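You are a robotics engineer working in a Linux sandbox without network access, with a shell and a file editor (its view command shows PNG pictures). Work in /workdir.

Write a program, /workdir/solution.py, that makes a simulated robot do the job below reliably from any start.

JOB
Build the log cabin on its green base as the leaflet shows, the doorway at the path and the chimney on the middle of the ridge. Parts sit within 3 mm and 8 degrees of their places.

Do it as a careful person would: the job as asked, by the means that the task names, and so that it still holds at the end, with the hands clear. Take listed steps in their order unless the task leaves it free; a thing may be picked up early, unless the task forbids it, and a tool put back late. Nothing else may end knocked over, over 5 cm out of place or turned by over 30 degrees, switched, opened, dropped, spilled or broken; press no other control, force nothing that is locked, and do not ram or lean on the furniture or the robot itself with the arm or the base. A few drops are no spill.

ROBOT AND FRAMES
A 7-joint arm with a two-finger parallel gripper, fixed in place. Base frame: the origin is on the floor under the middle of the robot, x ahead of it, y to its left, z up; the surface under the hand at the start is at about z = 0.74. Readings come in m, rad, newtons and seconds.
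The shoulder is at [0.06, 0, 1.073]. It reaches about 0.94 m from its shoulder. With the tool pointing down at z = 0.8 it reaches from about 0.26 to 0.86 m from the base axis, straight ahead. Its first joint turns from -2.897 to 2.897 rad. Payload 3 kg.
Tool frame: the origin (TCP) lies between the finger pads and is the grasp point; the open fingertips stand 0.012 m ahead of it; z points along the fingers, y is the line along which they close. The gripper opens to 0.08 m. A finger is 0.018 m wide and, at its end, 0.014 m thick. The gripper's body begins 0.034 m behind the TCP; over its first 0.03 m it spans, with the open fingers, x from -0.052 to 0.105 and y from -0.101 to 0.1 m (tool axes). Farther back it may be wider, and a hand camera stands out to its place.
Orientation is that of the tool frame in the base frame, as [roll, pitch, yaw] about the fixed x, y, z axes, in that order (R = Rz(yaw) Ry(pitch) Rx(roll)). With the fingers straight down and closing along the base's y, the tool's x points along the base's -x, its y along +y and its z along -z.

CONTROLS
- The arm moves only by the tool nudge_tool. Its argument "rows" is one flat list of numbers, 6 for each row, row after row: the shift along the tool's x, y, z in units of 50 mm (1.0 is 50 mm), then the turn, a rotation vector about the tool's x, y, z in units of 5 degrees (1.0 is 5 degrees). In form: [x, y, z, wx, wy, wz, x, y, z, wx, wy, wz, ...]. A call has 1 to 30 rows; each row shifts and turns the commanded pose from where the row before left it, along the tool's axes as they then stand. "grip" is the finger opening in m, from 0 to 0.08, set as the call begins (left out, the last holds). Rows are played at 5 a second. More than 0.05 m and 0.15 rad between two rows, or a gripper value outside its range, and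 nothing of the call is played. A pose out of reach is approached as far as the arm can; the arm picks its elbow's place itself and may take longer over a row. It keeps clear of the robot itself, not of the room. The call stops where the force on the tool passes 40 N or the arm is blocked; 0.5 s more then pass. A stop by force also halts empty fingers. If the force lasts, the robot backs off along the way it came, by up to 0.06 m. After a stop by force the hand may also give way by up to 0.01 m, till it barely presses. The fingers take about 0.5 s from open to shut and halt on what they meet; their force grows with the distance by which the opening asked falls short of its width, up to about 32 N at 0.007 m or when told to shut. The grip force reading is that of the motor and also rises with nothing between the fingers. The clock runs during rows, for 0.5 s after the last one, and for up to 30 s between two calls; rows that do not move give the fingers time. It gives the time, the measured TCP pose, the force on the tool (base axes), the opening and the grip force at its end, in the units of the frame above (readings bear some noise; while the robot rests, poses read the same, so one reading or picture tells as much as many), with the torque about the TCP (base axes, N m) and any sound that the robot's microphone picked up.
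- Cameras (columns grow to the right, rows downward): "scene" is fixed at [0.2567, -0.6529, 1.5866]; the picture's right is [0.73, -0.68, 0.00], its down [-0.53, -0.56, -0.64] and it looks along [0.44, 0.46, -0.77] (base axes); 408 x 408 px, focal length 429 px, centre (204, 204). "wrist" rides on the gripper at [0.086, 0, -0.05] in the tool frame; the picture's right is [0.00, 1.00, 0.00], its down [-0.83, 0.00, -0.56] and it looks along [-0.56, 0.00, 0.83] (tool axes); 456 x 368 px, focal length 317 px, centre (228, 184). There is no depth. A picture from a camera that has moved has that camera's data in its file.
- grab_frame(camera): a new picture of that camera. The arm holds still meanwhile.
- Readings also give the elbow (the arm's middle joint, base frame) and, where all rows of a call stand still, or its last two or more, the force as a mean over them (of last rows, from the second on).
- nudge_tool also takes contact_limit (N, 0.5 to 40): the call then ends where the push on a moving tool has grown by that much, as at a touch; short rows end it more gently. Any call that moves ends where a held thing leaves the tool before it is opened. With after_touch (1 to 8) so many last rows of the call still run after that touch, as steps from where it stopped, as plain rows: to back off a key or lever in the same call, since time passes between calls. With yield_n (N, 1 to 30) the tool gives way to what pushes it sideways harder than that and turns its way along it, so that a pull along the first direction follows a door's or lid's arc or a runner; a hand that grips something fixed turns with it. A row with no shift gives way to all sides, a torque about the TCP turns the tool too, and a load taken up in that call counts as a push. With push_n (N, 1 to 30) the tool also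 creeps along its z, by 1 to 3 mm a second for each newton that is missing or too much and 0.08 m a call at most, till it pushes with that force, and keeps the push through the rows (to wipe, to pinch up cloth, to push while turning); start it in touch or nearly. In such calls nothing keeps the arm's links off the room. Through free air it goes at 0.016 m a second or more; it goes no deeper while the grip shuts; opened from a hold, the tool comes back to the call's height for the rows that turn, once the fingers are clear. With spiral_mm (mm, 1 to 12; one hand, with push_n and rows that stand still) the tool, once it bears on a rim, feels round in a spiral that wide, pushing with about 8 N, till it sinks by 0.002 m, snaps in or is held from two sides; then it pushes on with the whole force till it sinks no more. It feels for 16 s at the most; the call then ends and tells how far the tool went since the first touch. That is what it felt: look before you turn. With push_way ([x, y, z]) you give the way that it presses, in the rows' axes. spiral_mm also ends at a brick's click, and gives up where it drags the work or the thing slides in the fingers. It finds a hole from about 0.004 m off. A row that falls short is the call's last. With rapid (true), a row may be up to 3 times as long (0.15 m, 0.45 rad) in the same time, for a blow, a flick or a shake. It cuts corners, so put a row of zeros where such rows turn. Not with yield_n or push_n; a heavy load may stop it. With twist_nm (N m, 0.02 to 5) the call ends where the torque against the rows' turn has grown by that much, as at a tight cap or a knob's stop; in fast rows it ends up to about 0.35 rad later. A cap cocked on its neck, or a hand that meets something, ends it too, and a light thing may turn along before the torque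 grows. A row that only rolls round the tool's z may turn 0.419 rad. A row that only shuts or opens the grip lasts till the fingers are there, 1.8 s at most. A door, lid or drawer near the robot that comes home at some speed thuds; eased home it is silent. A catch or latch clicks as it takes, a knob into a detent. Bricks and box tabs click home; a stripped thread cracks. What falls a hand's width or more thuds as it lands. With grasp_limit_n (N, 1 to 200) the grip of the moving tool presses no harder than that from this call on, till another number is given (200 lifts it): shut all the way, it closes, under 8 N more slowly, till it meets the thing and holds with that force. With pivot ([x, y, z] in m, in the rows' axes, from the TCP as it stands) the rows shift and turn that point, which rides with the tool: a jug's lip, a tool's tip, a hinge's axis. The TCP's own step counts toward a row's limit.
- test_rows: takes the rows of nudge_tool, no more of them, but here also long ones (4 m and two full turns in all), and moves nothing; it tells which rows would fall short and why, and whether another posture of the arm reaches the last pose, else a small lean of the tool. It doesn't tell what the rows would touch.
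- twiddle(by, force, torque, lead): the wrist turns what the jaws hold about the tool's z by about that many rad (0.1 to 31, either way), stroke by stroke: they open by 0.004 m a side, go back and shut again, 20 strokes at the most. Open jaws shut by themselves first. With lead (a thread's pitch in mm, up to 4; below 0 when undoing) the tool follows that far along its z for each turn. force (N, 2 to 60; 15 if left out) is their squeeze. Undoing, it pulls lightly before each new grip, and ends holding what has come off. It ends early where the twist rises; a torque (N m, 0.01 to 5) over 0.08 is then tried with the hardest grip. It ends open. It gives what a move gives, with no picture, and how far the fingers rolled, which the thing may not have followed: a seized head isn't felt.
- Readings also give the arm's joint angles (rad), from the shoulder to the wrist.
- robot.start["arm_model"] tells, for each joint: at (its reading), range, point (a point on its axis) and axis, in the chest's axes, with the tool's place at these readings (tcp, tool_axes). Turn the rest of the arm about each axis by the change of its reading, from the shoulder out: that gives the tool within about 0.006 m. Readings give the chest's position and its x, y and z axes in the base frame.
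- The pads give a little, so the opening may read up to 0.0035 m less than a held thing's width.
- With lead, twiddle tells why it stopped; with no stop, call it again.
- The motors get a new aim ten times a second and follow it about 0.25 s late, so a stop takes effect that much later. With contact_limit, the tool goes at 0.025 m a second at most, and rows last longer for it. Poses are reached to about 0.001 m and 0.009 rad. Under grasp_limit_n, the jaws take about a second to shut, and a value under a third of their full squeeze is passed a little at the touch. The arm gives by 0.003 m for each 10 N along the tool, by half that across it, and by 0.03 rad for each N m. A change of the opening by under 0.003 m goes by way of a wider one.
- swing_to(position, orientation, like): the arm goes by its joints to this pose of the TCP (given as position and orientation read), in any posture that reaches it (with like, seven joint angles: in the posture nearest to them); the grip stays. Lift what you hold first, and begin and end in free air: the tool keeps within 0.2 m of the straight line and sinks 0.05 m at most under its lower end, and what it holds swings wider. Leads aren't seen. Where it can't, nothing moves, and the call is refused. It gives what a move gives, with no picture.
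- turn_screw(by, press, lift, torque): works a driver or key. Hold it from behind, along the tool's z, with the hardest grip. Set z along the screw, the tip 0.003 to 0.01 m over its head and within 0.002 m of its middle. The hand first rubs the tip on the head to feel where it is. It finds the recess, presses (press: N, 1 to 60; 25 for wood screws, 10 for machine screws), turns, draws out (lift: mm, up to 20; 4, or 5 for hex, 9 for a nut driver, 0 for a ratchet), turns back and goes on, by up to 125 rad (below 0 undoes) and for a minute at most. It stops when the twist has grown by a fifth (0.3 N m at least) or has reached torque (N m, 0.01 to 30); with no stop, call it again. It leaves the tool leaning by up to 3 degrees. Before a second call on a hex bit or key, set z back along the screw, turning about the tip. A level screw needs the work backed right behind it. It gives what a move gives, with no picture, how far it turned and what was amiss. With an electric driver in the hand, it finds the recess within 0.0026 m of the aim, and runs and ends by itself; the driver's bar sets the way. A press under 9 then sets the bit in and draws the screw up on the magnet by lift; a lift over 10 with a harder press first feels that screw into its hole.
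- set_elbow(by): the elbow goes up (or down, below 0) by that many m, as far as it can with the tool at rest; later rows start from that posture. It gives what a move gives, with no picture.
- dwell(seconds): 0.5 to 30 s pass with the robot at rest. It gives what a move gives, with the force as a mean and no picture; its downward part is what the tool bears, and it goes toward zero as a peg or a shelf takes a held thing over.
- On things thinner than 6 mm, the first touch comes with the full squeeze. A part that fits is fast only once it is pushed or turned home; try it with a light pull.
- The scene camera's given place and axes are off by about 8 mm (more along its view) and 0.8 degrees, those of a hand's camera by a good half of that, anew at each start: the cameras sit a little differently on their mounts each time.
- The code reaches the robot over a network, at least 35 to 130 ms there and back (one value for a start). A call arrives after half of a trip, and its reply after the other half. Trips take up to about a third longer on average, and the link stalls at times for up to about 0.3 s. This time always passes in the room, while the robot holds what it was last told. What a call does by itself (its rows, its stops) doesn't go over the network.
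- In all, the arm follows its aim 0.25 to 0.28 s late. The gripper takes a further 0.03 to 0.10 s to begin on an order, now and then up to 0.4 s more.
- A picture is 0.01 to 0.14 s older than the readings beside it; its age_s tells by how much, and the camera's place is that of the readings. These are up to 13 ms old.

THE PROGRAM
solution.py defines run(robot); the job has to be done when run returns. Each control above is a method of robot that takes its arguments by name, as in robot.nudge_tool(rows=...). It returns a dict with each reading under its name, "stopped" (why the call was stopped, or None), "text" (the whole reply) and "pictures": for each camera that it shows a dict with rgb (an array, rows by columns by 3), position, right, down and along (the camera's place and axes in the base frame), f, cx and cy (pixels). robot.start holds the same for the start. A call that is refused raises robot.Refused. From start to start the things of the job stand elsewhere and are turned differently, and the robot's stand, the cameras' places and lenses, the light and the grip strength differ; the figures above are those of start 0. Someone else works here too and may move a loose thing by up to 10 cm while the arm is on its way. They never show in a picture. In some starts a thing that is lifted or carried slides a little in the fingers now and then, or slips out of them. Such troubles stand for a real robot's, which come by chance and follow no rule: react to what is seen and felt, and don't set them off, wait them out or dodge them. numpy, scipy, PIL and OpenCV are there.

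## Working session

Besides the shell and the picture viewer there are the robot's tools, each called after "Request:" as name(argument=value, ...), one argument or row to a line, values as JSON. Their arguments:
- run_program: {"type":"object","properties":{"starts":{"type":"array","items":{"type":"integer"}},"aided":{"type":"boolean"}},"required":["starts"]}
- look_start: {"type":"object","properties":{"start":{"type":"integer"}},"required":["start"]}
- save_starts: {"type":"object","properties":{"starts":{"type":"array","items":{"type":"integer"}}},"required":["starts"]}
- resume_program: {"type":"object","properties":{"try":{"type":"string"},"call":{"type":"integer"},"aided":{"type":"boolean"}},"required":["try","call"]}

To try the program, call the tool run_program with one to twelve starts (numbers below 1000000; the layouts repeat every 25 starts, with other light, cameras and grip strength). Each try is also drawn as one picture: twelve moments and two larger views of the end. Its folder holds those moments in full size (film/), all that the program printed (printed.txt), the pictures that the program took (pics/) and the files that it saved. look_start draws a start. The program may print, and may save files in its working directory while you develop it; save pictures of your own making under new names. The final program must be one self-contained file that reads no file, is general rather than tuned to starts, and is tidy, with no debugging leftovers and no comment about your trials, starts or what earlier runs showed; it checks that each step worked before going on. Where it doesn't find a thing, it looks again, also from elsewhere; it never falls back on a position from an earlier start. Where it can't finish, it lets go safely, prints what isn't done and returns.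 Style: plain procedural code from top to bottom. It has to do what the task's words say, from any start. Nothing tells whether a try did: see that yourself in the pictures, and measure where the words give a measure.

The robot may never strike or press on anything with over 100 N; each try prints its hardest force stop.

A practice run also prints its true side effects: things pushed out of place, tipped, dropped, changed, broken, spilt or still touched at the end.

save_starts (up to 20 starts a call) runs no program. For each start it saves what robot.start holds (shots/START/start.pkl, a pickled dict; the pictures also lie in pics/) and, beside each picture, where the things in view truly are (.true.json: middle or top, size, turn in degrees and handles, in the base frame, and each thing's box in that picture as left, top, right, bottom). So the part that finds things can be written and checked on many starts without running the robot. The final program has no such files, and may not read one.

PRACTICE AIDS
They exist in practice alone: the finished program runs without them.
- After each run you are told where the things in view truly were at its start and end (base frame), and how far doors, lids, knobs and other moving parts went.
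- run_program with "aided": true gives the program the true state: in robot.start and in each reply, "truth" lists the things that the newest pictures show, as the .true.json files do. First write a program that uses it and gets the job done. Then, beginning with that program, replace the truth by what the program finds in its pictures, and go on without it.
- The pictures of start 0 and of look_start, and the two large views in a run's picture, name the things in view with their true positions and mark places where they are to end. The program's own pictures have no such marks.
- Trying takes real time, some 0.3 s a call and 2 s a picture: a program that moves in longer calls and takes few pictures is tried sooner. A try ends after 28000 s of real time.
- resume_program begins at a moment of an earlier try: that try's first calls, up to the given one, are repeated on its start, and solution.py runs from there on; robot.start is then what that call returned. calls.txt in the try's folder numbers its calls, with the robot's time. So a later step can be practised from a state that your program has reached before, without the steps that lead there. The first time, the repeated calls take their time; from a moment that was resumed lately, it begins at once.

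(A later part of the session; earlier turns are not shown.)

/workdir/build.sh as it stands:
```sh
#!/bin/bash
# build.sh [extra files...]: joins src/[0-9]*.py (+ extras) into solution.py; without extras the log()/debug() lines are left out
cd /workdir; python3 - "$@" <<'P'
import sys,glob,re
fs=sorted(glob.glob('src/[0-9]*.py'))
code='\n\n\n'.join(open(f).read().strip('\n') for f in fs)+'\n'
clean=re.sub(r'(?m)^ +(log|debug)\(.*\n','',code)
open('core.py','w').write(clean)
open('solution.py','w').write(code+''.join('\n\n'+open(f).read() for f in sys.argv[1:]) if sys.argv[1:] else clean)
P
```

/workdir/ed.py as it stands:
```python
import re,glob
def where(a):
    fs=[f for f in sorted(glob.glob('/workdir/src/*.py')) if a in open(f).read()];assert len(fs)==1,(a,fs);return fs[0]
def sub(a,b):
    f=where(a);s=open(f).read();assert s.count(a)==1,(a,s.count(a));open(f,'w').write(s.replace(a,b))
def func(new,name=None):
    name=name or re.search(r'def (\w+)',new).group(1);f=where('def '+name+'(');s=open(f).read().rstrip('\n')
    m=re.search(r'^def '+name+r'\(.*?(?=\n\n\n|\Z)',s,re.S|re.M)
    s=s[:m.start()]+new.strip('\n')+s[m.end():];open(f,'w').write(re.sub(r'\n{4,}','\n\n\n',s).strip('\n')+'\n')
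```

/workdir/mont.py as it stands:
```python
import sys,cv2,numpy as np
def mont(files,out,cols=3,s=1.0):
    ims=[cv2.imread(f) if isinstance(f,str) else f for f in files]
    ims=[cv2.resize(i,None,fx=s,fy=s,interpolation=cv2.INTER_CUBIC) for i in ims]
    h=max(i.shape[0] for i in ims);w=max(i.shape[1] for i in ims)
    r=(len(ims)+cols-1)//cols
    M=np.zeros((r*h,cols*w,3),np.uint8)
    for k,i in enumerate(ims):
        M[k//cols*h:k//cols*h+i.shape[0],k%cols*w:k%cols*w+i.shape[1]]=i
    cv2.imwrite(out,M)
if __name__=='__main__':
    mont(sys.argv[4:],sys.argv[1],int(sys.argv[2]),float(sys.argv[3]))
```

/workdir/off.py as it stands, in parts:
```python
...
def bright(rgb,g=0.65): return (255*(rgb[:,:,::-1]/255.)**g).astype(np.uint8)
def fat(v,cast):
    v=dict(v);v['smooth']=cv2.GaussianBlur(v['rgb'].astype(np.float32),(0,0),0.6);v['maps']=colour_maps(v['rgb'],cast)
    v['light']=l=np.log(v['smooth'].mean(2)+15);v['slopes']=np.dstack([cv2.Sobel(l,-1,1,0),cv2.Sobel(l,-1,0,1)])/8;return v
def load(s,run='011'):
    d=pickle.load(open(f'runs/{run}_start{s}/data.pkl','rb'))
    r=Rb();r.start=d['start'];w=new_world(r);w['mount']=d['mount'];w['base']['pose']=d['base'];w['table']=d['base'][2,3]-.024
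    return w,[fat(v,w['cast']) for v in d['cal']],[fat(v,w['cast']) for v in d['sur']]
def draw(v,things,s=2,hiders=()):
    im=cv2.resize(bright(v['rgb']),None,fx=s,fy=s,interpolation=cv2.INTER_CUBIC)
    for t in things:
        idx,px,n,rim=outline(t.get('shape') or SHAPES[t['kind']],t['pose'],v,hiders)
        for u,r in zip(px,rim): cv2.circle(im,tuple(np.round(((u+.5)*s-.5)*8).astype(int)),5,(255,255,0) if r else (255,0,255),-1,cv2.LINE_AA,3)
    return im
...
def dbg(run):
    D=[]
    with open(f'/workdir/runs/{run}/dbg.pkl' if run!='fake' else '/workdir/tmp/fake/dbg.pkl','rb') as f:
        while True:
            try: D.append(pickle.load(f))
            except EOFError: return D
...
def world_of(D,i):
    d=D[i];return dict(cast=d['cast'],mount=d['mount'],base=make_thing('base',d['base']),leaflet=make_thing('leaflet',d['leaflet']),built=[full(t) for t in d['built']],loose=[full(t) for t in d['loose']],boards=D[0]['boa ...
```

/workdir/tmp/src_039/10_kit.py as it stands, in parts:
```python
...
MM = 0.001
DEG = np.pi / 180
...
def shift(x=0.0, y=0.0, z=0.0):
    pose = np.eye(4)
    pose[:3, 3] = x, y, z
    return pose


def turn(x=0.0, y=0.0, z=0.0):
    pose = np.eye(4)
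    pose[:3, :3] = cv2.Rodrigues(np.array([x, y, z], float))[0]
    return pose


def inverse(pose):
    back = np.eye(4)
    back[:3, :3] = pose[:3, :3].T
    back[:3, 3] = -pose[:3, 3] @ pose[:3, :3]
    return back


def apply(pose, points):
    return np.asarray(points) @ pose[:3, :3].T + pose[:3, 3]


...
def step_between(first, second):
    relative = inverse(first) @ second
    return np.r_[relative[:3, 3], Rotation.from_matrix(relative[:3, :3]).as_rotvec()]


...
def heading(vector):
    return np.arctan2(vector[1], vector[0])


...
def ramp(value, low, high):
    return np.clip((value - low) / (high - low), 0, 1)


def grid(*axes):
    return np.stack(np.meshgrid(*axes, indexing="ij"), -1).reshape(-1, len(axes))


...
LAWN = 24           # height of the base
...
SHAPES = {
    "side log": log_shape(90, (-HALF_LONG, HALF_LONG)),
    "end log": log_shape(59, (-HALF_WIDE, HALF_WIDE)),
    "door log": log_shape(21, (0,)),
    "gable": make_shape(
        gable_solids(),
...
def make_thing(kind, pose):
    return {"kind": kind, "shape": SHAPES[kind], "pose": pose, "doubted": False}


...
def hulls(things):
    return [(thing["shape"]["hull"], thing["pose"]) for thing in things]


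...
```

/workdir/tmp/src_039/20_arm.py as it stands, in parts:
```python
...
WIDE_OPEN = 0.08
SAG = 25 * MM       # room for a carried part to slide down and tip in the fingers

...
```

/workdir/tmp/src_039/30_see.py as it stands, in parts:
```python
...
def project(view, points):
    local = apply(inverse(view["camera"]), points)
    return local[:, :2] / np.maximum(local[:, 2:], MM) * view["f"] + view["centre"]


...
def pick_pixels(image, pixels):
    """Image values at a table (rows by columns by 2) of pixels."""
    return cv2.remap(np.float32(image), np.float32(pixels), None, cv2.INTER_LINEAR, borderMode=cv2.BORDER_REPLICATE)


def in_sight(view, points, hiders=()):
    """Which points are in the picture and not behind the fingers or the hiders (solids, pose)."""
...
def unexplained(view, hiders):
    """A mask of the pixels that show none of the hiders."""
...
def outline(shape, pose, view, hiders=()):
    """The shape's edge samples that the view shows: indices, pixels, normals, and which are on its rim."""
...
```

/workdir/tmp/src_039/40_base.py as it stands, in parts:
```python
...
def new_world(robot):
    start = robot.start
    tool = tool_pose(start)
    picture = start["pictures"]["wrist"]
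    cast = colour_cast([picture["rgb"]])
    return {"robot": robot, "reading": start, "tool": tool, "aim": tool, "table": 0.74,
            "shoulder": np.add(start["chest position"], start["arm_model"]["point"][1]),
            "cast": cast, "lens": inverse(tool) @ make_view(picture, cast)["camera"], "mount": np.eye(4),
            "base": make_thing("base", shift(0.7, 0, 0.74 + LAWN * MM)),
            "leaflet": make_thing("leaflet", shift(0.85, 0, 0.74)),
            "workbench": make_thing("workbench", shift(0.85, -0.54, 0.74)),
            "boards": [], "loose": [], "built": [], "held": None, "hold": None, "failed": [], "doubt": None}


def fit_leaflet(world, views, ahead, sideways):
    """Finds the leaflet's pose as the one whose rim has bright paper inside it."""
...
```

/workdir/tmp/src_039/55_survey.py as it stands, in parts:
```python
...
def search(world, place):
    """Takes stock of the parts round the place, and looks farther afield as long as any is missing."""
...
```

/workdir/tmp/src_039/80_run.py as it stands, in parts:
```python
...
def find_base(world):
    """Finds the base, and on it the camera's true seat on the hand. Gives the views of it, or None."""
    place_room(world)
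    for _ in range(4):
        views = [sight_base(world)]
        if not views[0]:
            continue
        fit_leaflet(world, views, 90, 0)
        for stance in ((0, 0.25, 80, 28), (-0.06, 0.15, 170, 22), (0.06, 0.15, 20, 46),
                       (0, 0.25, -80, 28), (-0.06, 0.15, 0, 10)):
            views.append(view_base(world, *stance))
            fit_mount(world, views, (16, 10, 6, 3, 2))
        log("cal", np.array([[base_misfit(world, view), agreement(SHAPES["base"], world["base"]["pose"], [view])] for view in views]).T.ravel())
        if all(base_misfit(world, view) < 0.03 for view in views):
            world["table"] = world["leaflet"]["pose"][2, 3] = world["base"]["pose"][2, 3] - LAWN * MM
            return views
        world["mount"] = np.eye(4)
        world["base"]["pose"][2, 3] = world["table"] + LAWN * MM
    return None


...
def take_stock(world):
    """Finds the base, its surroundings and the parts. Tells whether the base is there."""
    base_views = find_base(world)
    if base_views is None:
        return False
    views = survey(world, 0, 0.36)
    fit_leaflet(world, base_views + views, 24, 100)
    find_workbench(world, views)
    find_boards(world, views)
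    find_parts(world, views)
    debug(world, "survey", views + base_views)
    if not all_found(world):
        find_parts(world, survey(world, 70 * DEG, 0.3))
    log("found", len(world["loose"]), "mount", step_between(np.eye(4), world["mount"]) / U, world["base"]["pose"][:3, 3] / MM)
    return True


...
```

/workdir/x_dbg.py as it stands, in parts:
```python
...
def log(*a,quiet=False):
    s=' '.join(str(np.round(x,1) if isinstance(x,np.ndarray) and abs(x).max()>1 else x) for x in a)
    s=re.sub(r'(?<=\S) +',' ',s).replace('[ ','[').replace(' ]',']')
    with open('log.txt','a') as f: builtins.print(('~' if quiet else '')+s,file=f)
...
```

View /workdir/tmp/a.png

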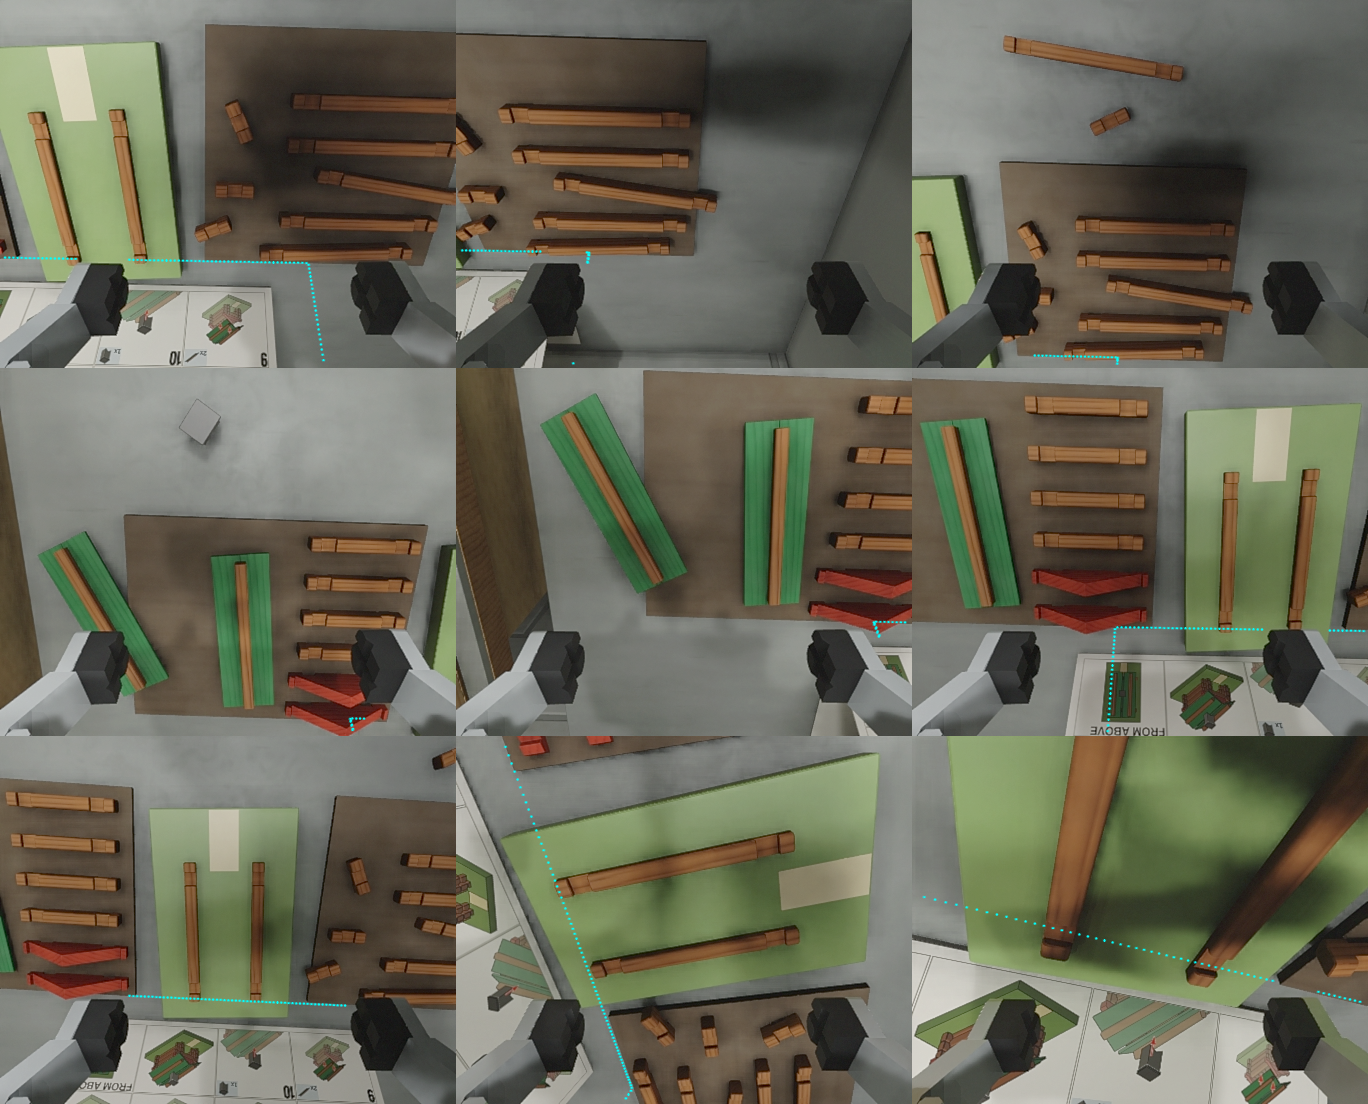

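```bash
cd /workdir && python3 - <<'E'
from ed import *
func('''def fit_leaflet(world, views, sideways):
    """Finds the leaflet's pose as the one whose rim has bright paper inside it: first its foot, then its sides."""
    shape, pose = SHAPES["leaflet"], world["leaflet"]["pose"]
    for ahead, aside, scale in ((90, 0, 1), (12, sideways, 1), (24, sideways, 0.2)):
        steps = scale * grid(np.arange(-ahead, ahead + 1, 3) * MM, np.arange(-aside, aside + 1, 4) * MM,
                             np.arange(-12, 13) * DEG)
        cos, sin = np.cos(steps[:, 2:]), np.sin(steps[:, 2:])
        scores = -np.linalg.norm(steps, axis=1)
        for view in views:
            index, _, normals, rim = outline(shape, pose, view, [(SHAPES["base"]["hull"], world["base"]["pose"])])
            if rim.any():
                (x, y, z), normals = shape["samples"][index[rim][::3], 0].T, normals[rim][::3]
                points = np.stack([steps[:, :1] + cos * x - sin * y, steps[:, 1:2] + sin * x + cos * y, 0 * cos + z], -1)
                pixels = project(view, apply(pose, points.reshape(-1, 3))).reshape(len(steps), -1, 2)
                light = np.log(view["smooth"].min(2) + 10)
                inner = np.minimum(*[pick_pixels(light, pixels - k * normals) for k in (2, 4)])
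                outer = np.maximum(*[pick_pixels(light, pixels + k * normals) for k in (2, 6)])
                scores += (ramp(inner - outer, 0.02, 0.2) * ramp(inner - np.percentile(light, 99), -0.7, -0.15)).sum(1)
        x, y, yaw = steps[np.argmax(scores)]
        pose = pose @ shift(x, y) @ turn(z=yaw)
    world["leaflet"]["pose"] = pose
''')
sub('fit_leaflet(world, views, 90, 0)','fit_leaflet(world, views, 0)')
sub('fit_leaflet(world, base_views + views, 24, 100)','fit_leaflet(world, base_views + views, 100)')
E
./build.sh x_dbg.py; cat > tmp/t18.py <<'E'
import sys;sys.path.insert(0,'/workdir')
from off import *
rng=np.random.default_rng(0)
F=sorted(glob.glob('runs/03[0389]*/dbg.pkl'))[int(sys.argv[1])::2]
for f in F:
    d=pickle.load(open(f,'rb'))
    if d['tag']!='survey': continue
    w=world_of([d],0);L=d['leaflet'];V=[fat(v,w['cast']) for v in d['view']]
    mid=d['base']@shift(-.015,0,-.024);g=mid@turn(z=np.pi*(mid[:2,0]@mid[:2,3]<0))@shift(.17)
    out=[]
    def err(): return (step_between(L,w['leaflet']['pose'])/U)[[0,1,5]]
    w['leaflet']['pose']=g;fit_leaflet(w,V[10:11],0);out.append(err()*(1,0,1))
    w['leaflet']['pose']=g;fit_leaflet(w,V[10:],0);out.append(err()*(1,0,1))
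    for k in range(3):
        w['leaflet']['pose']=L@shift(*rng.uniform(-.045,.045,2))@turn(z=rng.uniform(-5,5)*DEG);fit_leaflet(w,V,100);out.append(err())
    out=np.array(out)
    if (abs(out)>(5,8,1.5)).any(): print(f[5:-8],out.round().astype(int).tolist())
E
export OMP_NUM_THREADS=1 OPENBLAS_NUM_THREADS=1; time (python3 tmp/t18.py 0 > tmp/o1 & python3 tmp/t18.py 1 > tmp/o2; wait); cat tmp/o1 tmp/o2
```

```text
033_start52 [[-2, 0, 0], [-1, 0, 0], [-2, -72, 0], [-2, -1, 0], [-2, -75, 0]]
039_start113 [[38, 0, 0], [39, 0, 0], [39, -47, 0], [39, -47, 0], [39, -47, 0]]
038_start86 [[-2, 0, -1], [6, 0, -2], [-1, 0, 0], [0, 0, 0], [-1, -1, 0]]
038_start93 [[-3, 0, -1], [0, 0, 0], [-1, 65, -1], [-1, 66, -1], [-1, 66, -1]]
039_start106 [[1, 0, 0], [1, 0, 0], [0, -81, 0], [0, -81, 0], [0, -81, 0]]
real	1m47.689s
user	3m24.340s
sys	0m5.022s
```

```bash
cd /workdir && cat > tmp/t19.py <<'E'
import sys;sys.path.insert(0,'/workdir')
from off import *
rows=[]
for r,dy in (('038_start93',.066),('039_start106',-.081),('033_start52',-.073)):
    d=pickle.load(open(f'runs/{r}/dbg.pkl','rb'));w=world_of([d],0)
    V=[fat(v,w['cast']) for v in d['view']]
    rows.append(np.hstack([draw(V[i],[w['leaflet'],make_thing('leaflet',d['leaflet']@shift(0,dy))],1)[130:] for i in (0,9,10)]))
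cv2.imwrite('tmp/a.png',np.vstack(rows))
E
python3 tmp/t19.py
```

```text
(no output)
```

View /workdir/tmp/a.png

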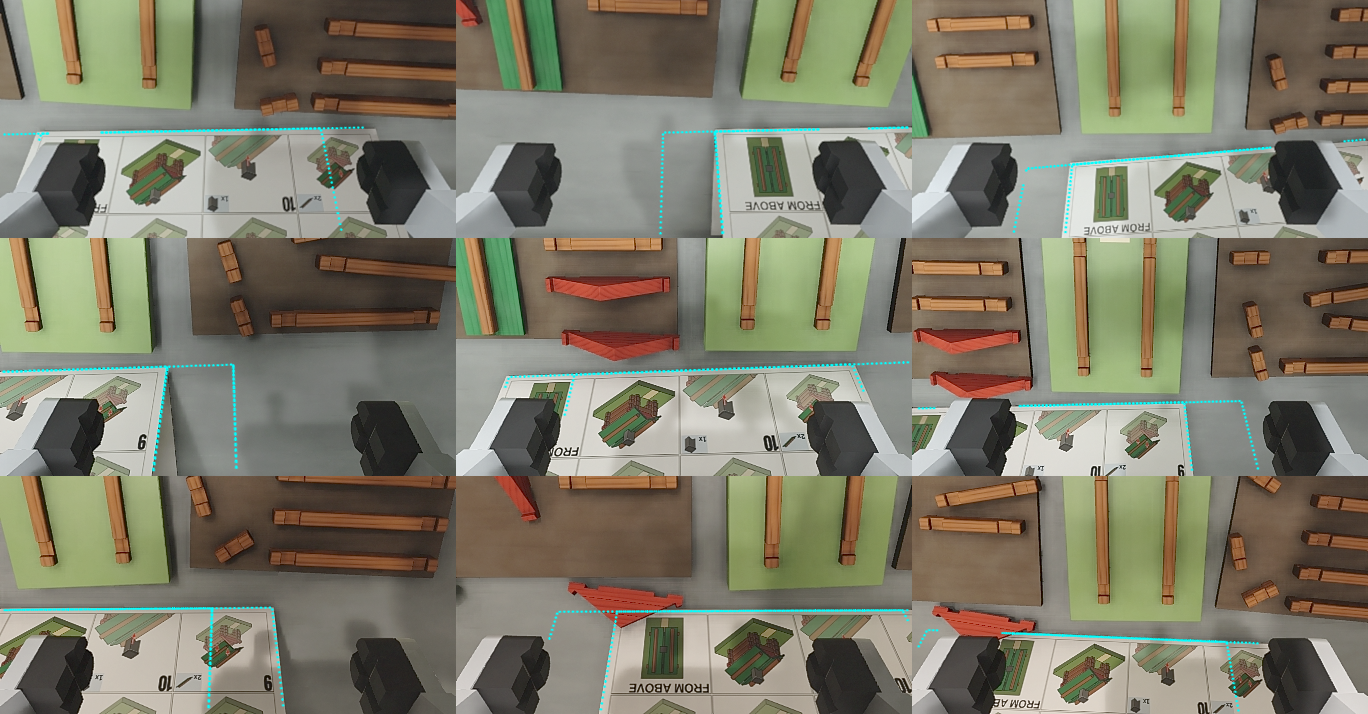

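```bash
cd /workdir && sed -n 1,8p src/50_find.py; sed -n 31,79p src/50_find.py; grep -n 'leaflet"\]\["pose"\]' src/*.py | cut -c1-170
```

```text
# ---------------------------------------------------------------- finding the loose parts

FAR_REACH = (14, 9, 6, 4, 2)    # how far (px) edges are sought in each round of a fit from a rough guess
CELL = 2 * MM
PLAN_X = np.arange(-280, 96) * CELL
PLAN_Y = np.arange(-330, 270) * CELL


        weight = in_sight(view, beyond, hiders) * (rays[:, 2] / np.linalg.norm(rays, axis=1)) ** 6
        layers.append(np.c_[project(view, points), weight].reshape(len(xs), -1, 3))
    return {"points": cv2.resize(points.reshape(len(xs), -1, 3), None, fx=2, fy=2), "layers": layers}


def plan_map(plan, images):
    """The images, one for each of the plan's views, merged into one seen from above."""
    total, weights = 0, 1e-4
    for image, layer in zip(images, plan["layers"]):
        layer = cv2.resize(layer, None, fx=2, fy=2)
        total, weights = total + pick_pixels(image, layer[..., :2]) * layer[..., 2], weights + layer[..., 2]
    return (total / weights).astype(np.float32)


def missing(world, kind):
    """How many parts of this kind are neither built in nor found."""
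    return sum(step == kind for step, _ in STEPS) - sum(thing["kind"] == kind for thing in world["loose"] + world["built"])


def find_workbench(world, views):
    """Finds the line where the grey table ends on the right."""
    grey = plan_map(make_plan(world, views, 0), [view["maps"]["grey"] for view in views])
    lines = grid(np.arange(-0.63, -0.5, MM), np.arange(-0.15, 0.15, 0.003))
    rows = np.nonzero((PLAN_X > -0.52) & (PLAN_X < -0.05))[0][::4]
    cells = np.dstack(np.broadcast_arrays((lines[:, :1] + lines[:, 1:] * PLAN_X[rows] - PLAN_Y[0]) / CELL, rows))
    y, yaw = lines[np.argmax((pick_pixels(grey, cells + (1.5, 0)) - pick_pixels(grey, cells - (1.5, 0))).sum(1))]
    world["workbench"]["pose"] = world["leaflet"]["pose"] @ shift(y=y) @ turn(z=yaw)


def find_boards(world, views):
    plan = make_plan(world, views, BOARD * MM, [world["workbench"]])
    brown = plan_map(plan, [view["maps"]["board"] for view in views]) > 0.6
    brown = cv2.morphologyEx(brown.astype(np.uint8), cv2.MORPH_OPEN, np.ones((5, 5)))
    count, labels = cv2.connectedComponents(cv2.dilate(brown, np.ones((21, 21))))
    for label in range(1, count):
        points = plan["points"][(labels == label) & (brown > 0)]
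        (x, y), (length, width), angle = cv2.minAreaRect((points[:, :2] / MM).astype(np.float32))
        if min(length, width) > 150:
            slab = [box(-length / 2, length / 2, -width / 2, width / 2, -BOARD, 0, "board")]
            pose = shift(x * MM, y * MM, world["table"] + BOARD * MM) @ turn(z=angle * DEG)
            world["boards"].append({"kind": "board", "shape": make_shape(slab, slab, ()), "pose": pose})


def level_pose(world, shape, place, yaw, lie):
    """The shape in this lie, on the ground as high as it is at the place."""
    rise = ground(world, place[None])[0] - apply(lie, shape["corners"])[:, 2].min()
    return shift(*place[:2], rise) @ turn(z=yaw) @ lie


src/20_arm.py:67:    in_room = apply(inverse(world["leaflet"]["pose"]), points)
src/40_base.py:59:    shape, pose = SHAPES["leaflet"], world["leaflet"]["pose"]
src/40_base.py:77:    world["leaflet"]["pose"] = pose
src/50_find.py:24:    points = apply(world["leaflet"]["pose"], grid(xs, ys, (0,)))
src/50_find.py:57:    world["workbench"]["pose"] = world["leaflet"]["pose"] @ shift(y=y) @ turn(z=yaw)
src/50_find.py:111:        yaws[answer > best] = yaw + heading(world["leaflet"]["pose"][:3, 0])
src/55_survey.py:45:    room = world["leaflet"]["pose"]
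src/60_plan.py:140:    spots = apply(world["leaflet"]["pose"], grid(np.arange(-0.48, -0.1, 0.02), np.arange(-0.4, 0.38, 0.02), (0,)))
src/80_run.py:4:    away = world["leaflet"]["pose"][:3, 0]
src/80_run.py:33:        world["leaflet"]["pose"] = middle @ turn(z=np.pi * (middle[:2, 0] @ middle[:2, 3] < 0)) @ shift(0.17)
src/80_run.py:34:        world["workbench"]["pose"] = world["leaflet"]["pose"] @ shift(y=-0.54)
src/80_run.py:51:            world["table"] = world["leaflet"]["pose"][2, 3] = world["base"]["pose"][2, 3] - LAWN * MM
```

```bash
cd /workdir && cat > tmp/t20.py <<'E'
import sys;sys.path.insert(0,'/workdir')
from off import *
ims=[]
for r in sys.argv[1:]:
    d=pickle.load(open(f'runs/{r}/dbg.pkl','rb'));w=world_of([d],0)
    V=[fat(v,w['cast']) for v in d['view']]
    fit_leaflet(w,V,100)
    mid=d['base']@shift(-.015,0,-.024);yaw=round(heading(d['leaflet'][:3,0])/DEG/45)*45*DEG
    R=shift(*mid[:3,3])@turn(z=yaw)
    xs=np.arange(.35,-.5,-.003);ys=np.arange(.68,-.68,-.003)
    P=apply(R,grid(xs,ys,(0,)));tot=0;wt=1e-6
    for v in V:
        rays=v['camera'][:3,3]-P
        k=(in_sight(v,P)*(rays[:,2]/np.linalg.norm(rays,axis=1))**20).reshape(len(xs),-1,1)
        tot=tot+k*pick_pixels(v['smooth'],project(v,P).reshape(len(xs),-1,2));wt=wt+k
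    im=np.ascontiguousarray(bright(tot/wt))
    def line(pose,pts,c):
        q=apply(inverse(R)@pose,pts);cv2.polylines(im,[np.c_[(.68-q[:,1])/.003,(.35-q[:,0])/.003].round().astype(np.int32)],False,c,1)
    L=w['leaflet']['pose']
    line(L,[(.1,-.21,0),(0,-.21,0),(0,.21,0),(.1,.21,0)],(255,255,0));line(L,[(-.6,.53,0),(.2,.53,0),(.2,-.6,0)],(0,0,255));line(w['workbench']['pose'],[(-.6,0,0),(.2,0,0)],(255,0,255))
    cv2.putText(im,r,(3,14),0,.5,(255,255,255),1);ims.append(im)
cv2.imwrite('tmp/a.png',np.vstack([np.hstack(ims[i:i+3]) for i in range(0,len(ims),3)]))
E
python3 tmp/t20.py 039_start106 038_start93 038_start95 033_start61 033_start52 039_start112 039_start113 039_start109 038_start89
```

```text
(no output)
```

View /workdir/tmp/a.png

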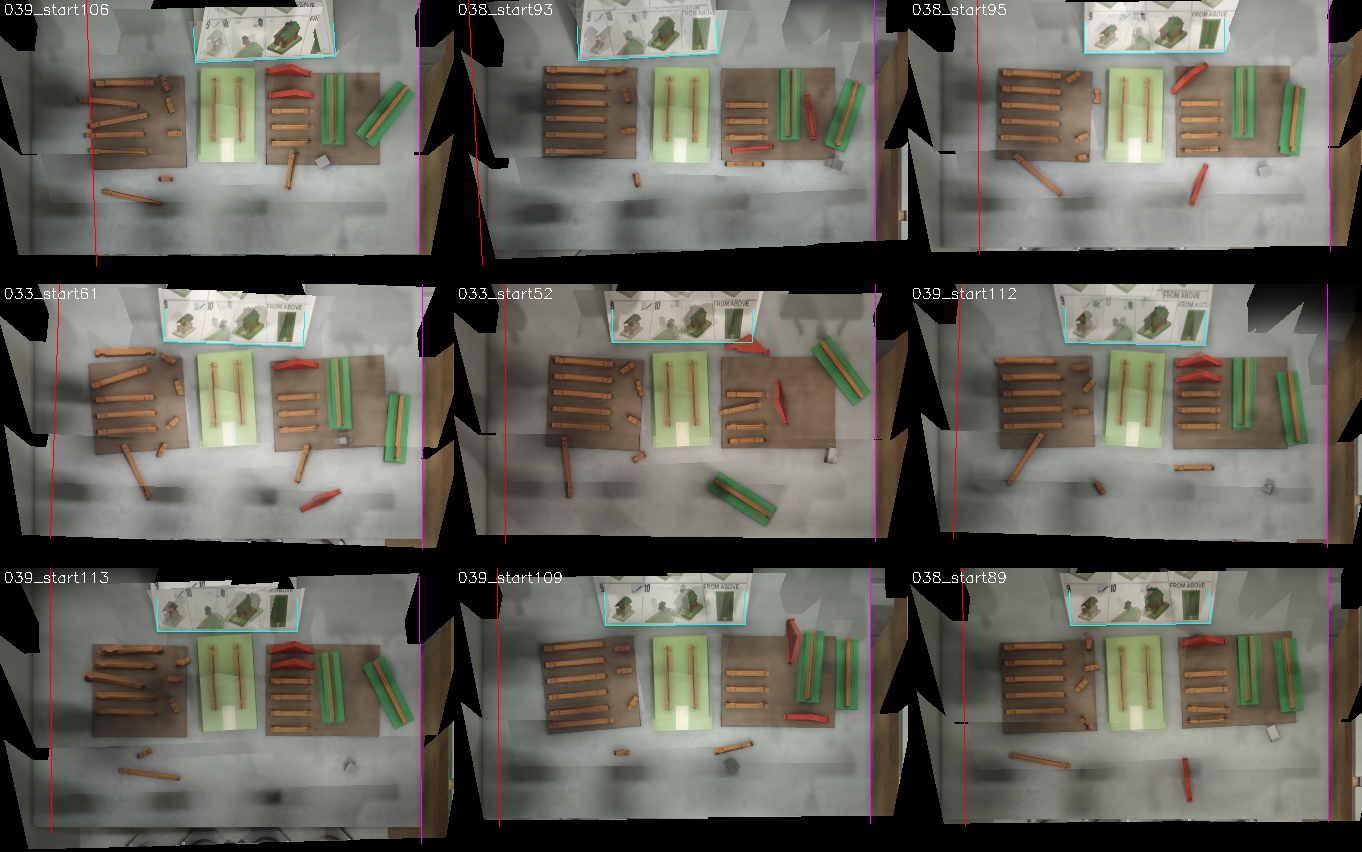

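```bash
cd /workdir && python3 - <<'E'
from ed import *
func('''def fit_leaflet(world, views, sideways):
    """Finds the leaflet's pose as the one whose rim has bright paper inside it: first its foot, then its sides."""
    up, left = np.array([0.495, 0, 0.869]) * MM, np.array([0, MM, 0])
    rim = [(y * left, up) for y in range(-200, 201, 25)]
    rim += [(rise * up + side * 210 * left, -side * left) for rise, side in product(range(10, 160, 20), (-1, 1))]
    x, y, z = np.transpose([point + depth * inward for depth in (2, 4, -2, -6) for point, inward in rim])
    for ahead, aside, most_yaw, scale in ((90, 0, 12, 1), (12, sideways, 4, 1), (24, sideways / 3, 8, 0.2)):
        pose = world["leaflet"]["pose"]
        steps = scale * grid(np.arange(-ahead, ahead + 1, 3) * MM, np.arange(-aside, aside + 1, 3) * MM,
                             np.arange(-most_yaw, most_yaw + 1) * DEG)
        cos, sin = np.cos(steps[:, 2:]), np.sin(steps[:, 2:])
        points = np.stack([steps[:, :1] + cos * x - sin * y, steps[:, 1:2] + sin * x + cos * y, 0 * cos + z], -1)
        points = apply(pose, points.reshape(-1, 3))
        scores = -np.linalg.norm(steps, axis=1)
        for view in views:
            light = np.log(view["smooth"].min(2) + 10)
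            free = np.pad(unexplained(view, view["fingers"] + hulls([world["base"]]))[1:-1, 1:-1], 1)
            pixels = project(view, points).reshape(len(steps), -1, 2)
            shade, seen = (pick_pixels(image, pixels).reshape(len(steps), 4, -1) for image in (light, free))
            inner, outer = shade[:, :2].min(1), shade[:, 2:].max(1)
            scores += (ramp(inner - outer, 0.02, 0.2) * ramp(inner - np.percentile(light, 99), -0.8, -0.2) * seen.min(1)).sum(1)
        best = steps[np.argmax(scores)]
        world["leaflet"]["pose"] = pose @ shift(*best[:2]) @ turn(z=best[2])
''')
sub('fit_leaflet(world, base_views + views, 100)','fit_leaflet(world, base_views + views, 180)')
sub('''        fit_leaflet(world, views, 0)
''','''        fit_leaflet(world, views, 0)
        world["room"] = world["leaflet"]["pose"].copy()
''')
sub('''            world["table"] = world["leaflet"]["pose"][2, 3] = world["base"]["pose"][2, 3] - LAWN * MM
''','''            world["table"] = world["base"]["pose"][2, 3] - LAWN * MM
            world["room"][2, 3] = world["leaflet"]["pose"][2, 3] = world["table"]
''')
sub('''    in_room = apply(inverse(world["leaflet"]["pose"]), points)
    least = min(least, 0.53 - in_room''','''    in_room = apply(inverse(world["room"]), points)
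    least = min(least, HALF_TABLE - 0.03 - in_room''')
sub('points = apply(world["leaflet"]["pose"], grid(xs, ys, (0,)))','points = apply(world["room"], grid(xs, ys, (0,)))')
sub('''    world["workbench"]["pose"] = world["leaflet"]["pose"] @ shift(y=y) @ turn(z=yaw)
''','''    world["workbench"]["pose"] = world["room"] @ shift(y=y) @ turn(z=yaw)
    world["room"] = world["workbench"]["pose"] @ shift(y=HALF_TABLE)
''')
sub('''"""Finds the line where the grey table ends on the right."""''','''"""Finds the line where the grey table ends on the right, and from that the table's middle."""''')
sub('np.arange(-0.63, -0.5, MM)','np.arange(-0.645, -0.5, MM)')
sub('yaw + heading(world["leaflet"]["pose"][:3, 0])','yaw + heading(world["room"][:3, 0])')
sub('room = world["leaflet"]["pose"]\n','room = world["room"]\n')
sub('spots = apply(world["leaflet"]["pose"], grid','spots = apply(world["room"], grid')
sub('away = world["leaflet"]["pose"][:3, 0]','away = world["room"][:3, 0]')
sub('''        world["leaflet"]["pose"] = middle @ turn(z=np.pi * (middle[:2, 0] @ middle[:2, 3] < 0)) @ shift(0.17)
        world["workbench"]["pose"] = world["leaflet"]["pose"] @ shift(y=-0.54)''','''        world["room"] = middle @ turn(z=np.pi * (middle[:2, 0] @ middle[:2, 3] < 0)) @ shift(0.17)
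        world["leaflet"]["pose"] = world["room"].copy()
        world["workbench"]["pose"] = world["room"] @ shift(y=0.04 - HALF_TABLE)''')
sub('''"base": make_thing("base", shift(0.7, 0, 0.74 + LAWN * MM)),
''','''"room": shift(0.85, 0, 0.74), "base": make_thing("base", shift(0.7, 0, 0.74 + LAWN * MM)),
''')
sub('''SAG = 25 * MM ''','''HALF_TABLE = 0.58   # the room's origin is on the table's middle line, as far back as the leaflet's foot
SAG = 25 * MM ''')
E
./build.sh x_dbg.py; sed -i "s/return dict(cast=d\['cast'\],/return dict(room=d['workbench']@shift(y=.58),cast=d['cast'],/" off.py
sed -i 's/rng.uniform(-.045,.045,2)/rng.uniform(-1,1,2)*(.045,.09)/; s/fit_leaflet(w,V,100)/fit_leaflet(w,V,180)/' tmp/t18.py
export OMP_NUM_THREADS=1 OPENBLAS_NUM_THREADS=1; time (python3 tmp/t18.py 0 > tmp/o1 & python3 tmp/t18.py 1 > tmp/o2; wait); cat tmp/o1 tmp/o2
```

```text
030_start27 [[2, 0, 0], [1, 0, 0], [0, 2, 0], [1, 81, 0], [0, 2, 0]]
039_start113 [[41, 0, 0], [41, 0, 0], [41, -47, 0], [41, -47, 0], [41, -47, 0]]
038_start93 [[-2, 0, -1], [0, 0, 0], [0, 65, -1], [1, 65, -1], [1, 65, -1]]
039_start106 [[2, 0, 0], [2, 0, -1], [1, -81, 0], [1, -81, 0], [1, -81, 0]]
real	6m2.886s
user	11m13.948s
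sys	0m31.178s
```

```bash
cd /workdir && python3 - <<'E'
from ed import *
sub('for depth in (2, 4, -2, -6) for point','for depth in (2, 4, -2, -6, -25) for point')
sub('.reshape(len(steps), 4, -1) for image','.reshape(len(steps), -1, len(rim)) for image')
sub('inner, outer = shade[:, :2].min(1), shade','inner, outer = shade[:, :2].mean(1), shade')
E
./build.sh x_dbg.py; export OMP_NUM_THREADS=1 OPENBLAS_NUM_THREADS=1; time (python3 tmp/t18.py 0 > tmp/o1 & python3 tmp/t18.py 1 > tmp/o2; wait); cat tmp/o1 tmp/o2
```

```text
038_start77 [[2, 0, 0], [3, 0, 0], [1, 81, 0], [1, 81, 0], [1, 81, 0]]
039_start113 [[39, 0, -1], [41, 0, 0], [41, -48, 0], [41, -48, 0], [41, -48, 0]]
030_start46 [[5, 0, -3], [0, 0, 0], [0, 0, 0], [-1, 0, 0], [-1, 0, 0]]
033_start60 [[76, 0, 11], [3, 0, 0], [2, -3, 0], [2, -3, 1], [2, -4, 1]]
038_start93 [[-1, 0, -1], [-2, 0, -2], [0, 65, -1], [0, 65, -1], [1, 65, -1]]
039_start106 [[20, 0, -9], [83, 0, 1], [-1, -81, 1], [0, -80, 0], [0, -81, 0]]
039_start112 [[11, 0, -5], [0, 0, 0], [1, 0, 0], [1, 0, 0], [2, 0, 0]]
real	6m54.891s
user	12m11.343s
sys	0m59.767s
```

```bash
cd /workdir && cat > tmp/t19.py <<'E'
import sys;sys.path.insert(0,'/workdir')
from off import *
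d=pickle.load(open(f'runs/038_start77/dbg.pkl','rb'));w=world_of([d],0)
V=[fat(v,w['cast']) for v in d['view']]
ims=[draw(V[i],[make_thing('leaflet',d['leaflet']@shift(0,.081))],1) for i in (0,1,9,10,11,14)]
cv2.imwrite('tmp/a.png',np.vstack([np.hstack(ims[:3])[150:],np.hstack(ims[3:])]))
E
python3 tmp/t19.py
```

```text
(no output)
```

View /workdir/tmp/a.png

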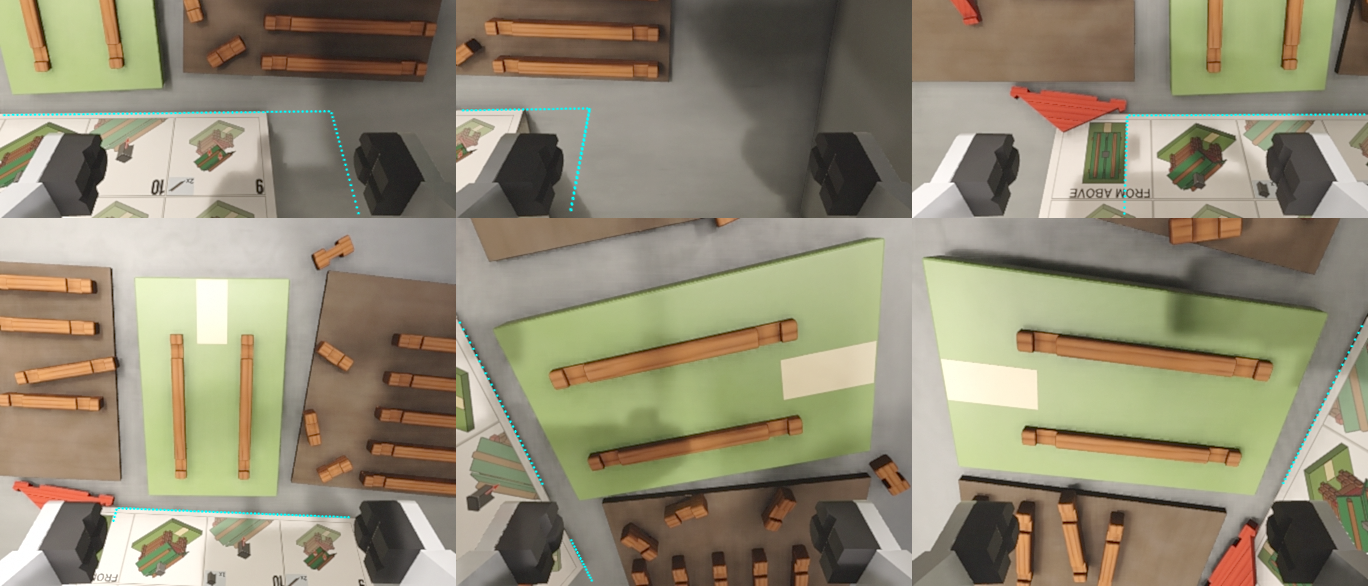

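```bash
cd /workdir && python3 - <<'E'
from ed import *
sub('for depth in (2, 4, -2, -6, -25) for point','for depth in (2, 4, -2, -6) for point')
sub('''            scores += (ramp(inner - outer, 0.02, 0.2) * ramp(inner - np.percentile(light, 99), -0.8, -0.2) * seen.min(1)).sum(1)
''','''            marks = ramp(inner - outer, 0.02, 0.2) * ramp(inner - np.percentile(light, 99), -0.9, -0.35)
            scores += ((marks - (0.35 if aside else 0)) * seen.min(1)).sum(1)
''')
E
./build.sh x_dbg.py; export OMP_NUM_THREADS=1 OPENBLAS_NUM_THREADS=1; time (python3 tmp/t18.py 0 > tmp/o1 & python3 tmp/t18.py 1 > tmp/o2; wait); cat tmp/o1 tmp/o2
```

```text
039_start113 [[41, 0, 0], [41, 0, 0], [41, -47, 0], [41, -47, 0], [41, -47, 0]]
038_start93 [[-2, 0, -1], [0, 0, -1], [1, 64, -1], [1, 65, -1], [1, 65, -1]]
039_start106 [[1, 0, -1], [2, 0, -1], [0, -80, 0], [0, -80, 0], [0, -80, 0]]
real	5m9.438s
user	9m30.631s
sys	0m26.708s
```

Request:
save_starts(
  starts=[200,201,202,203,204,205,206,207,208,209,210,211,212,213,214,215,216,217,218,219],
)

```text
shots/200: start.pkl, pics/000_scene.true.json, pics/000_wrist.true.json
shots/201: start.pkl, pics/000_scene.true.json, pics/000_wrist.true.json
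shots/202: start.pkl, pics/000_scene.true.json, pics/000_wrist.true.json
shots/203: start.pkl, pics/000_scene.true.json, pics/000_wrist.true.json
shots/204: start.pkl, pics/000_scene.true.json, pics/000_wrist.true.json
shots/205: start.pkl, pics/000_scene.true.json, pics/000_wrist.true.json
shots/206: start.pkl, pics/000_scene.true.json, pics/000_wrist.true.json
shots/207: start.pkl, pics/000_scene.true.json, pics/000_wrist.true.json
shots/208: start.pkl, pics/000_scene.true.json, pics/000_wrist.true.json
shots/209: start.pkl, pics/000_scene.true.json, pics/000_wrist.true.json
shots/210: start.pkl, pics/000_scene.true.json, pics/000_wrist.true.json
shots/211: start.pkl, pics/000_scene.true.json, pics/000_wrist.true.json
shots/212: start.pkl, pics/000_scene.true.json, pics/000_wrist.true.json
shots/213: start.pkl, pics/000_scene.true.json, pics/000_wrist.true.json
shots/214: start.pkl, pics/000_scene.true.json, pics/000_wrist.true.json
shots/215: start.pkl, pics/000_scene.true.json, pics/000_wrist.true.json
shots/216: start.pkl, pics/000_scene.true.json, pics/000_wrist.true.json
shots/217: start.pkl, pics/000_scene.true.json, pics/000_wrist.true.json
shots/218: start.pkl, pics/000_scene.true.json, pics/000_wrist.true.json
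shots/219: start.pkl, pics/000_scene.true.json, pics/000_wrist.true.json
```

```bash
cd /workdir && cat > tmp/t21.py <<'E'
import sys,re;sys.path.insert(0,'/workdir')
from off import *
R={}
for f in glob.glob('runs/*/pics/000_wrist.png')+glob.glob('shots/*/pics/000_wrist.png'):
    s=int(re.search(r'(\d+)/pics',f)[1])
    if s in R: continue
    try:
        a,b=(cv2.imread(g)[:,:,1] for g in (f,f.replace('wrist','scene')));R[s]=(int(np.percentile(a,90)),int(np.percentile(b,97)),f)
    except Exception: pass
print(len(R))
for k in (0,1):
    S=sorted(R,key=lambda s:R[s][k]);print([(s,R[s][k]) for s in S[:6]+S[len(S)//2:][:1]+S[-10:]])
S=sorted(R,key=lambda s:R[s][1])
cv2.imwrite('tmp/a.png',np.hstack([cv2.imread(R[s][2].replace('wrist','scene')) for s in S[-3:]]))
E
python3 tmp/t21.py
```

```text
99
[(7, 104), (58, 105), (37, 120), (201, 121), (8, 123), (22, 123), (106, 155), (34, 199), (39, 201), (47, 203), (109, 207), (30, 208), (66, 209), (77, 218), (16, 226), (15, 234), (111, 252)]
[(208, 130), (4, 148), (7, 156), (5, 165), (203, 167), (214, 168), (98, 200), (219, 227), (20, 227), (15, 230), (14, 231), (9, 243), (44, 247), (16, 249), (111, 250), (47, 255), (51, 255)]
```

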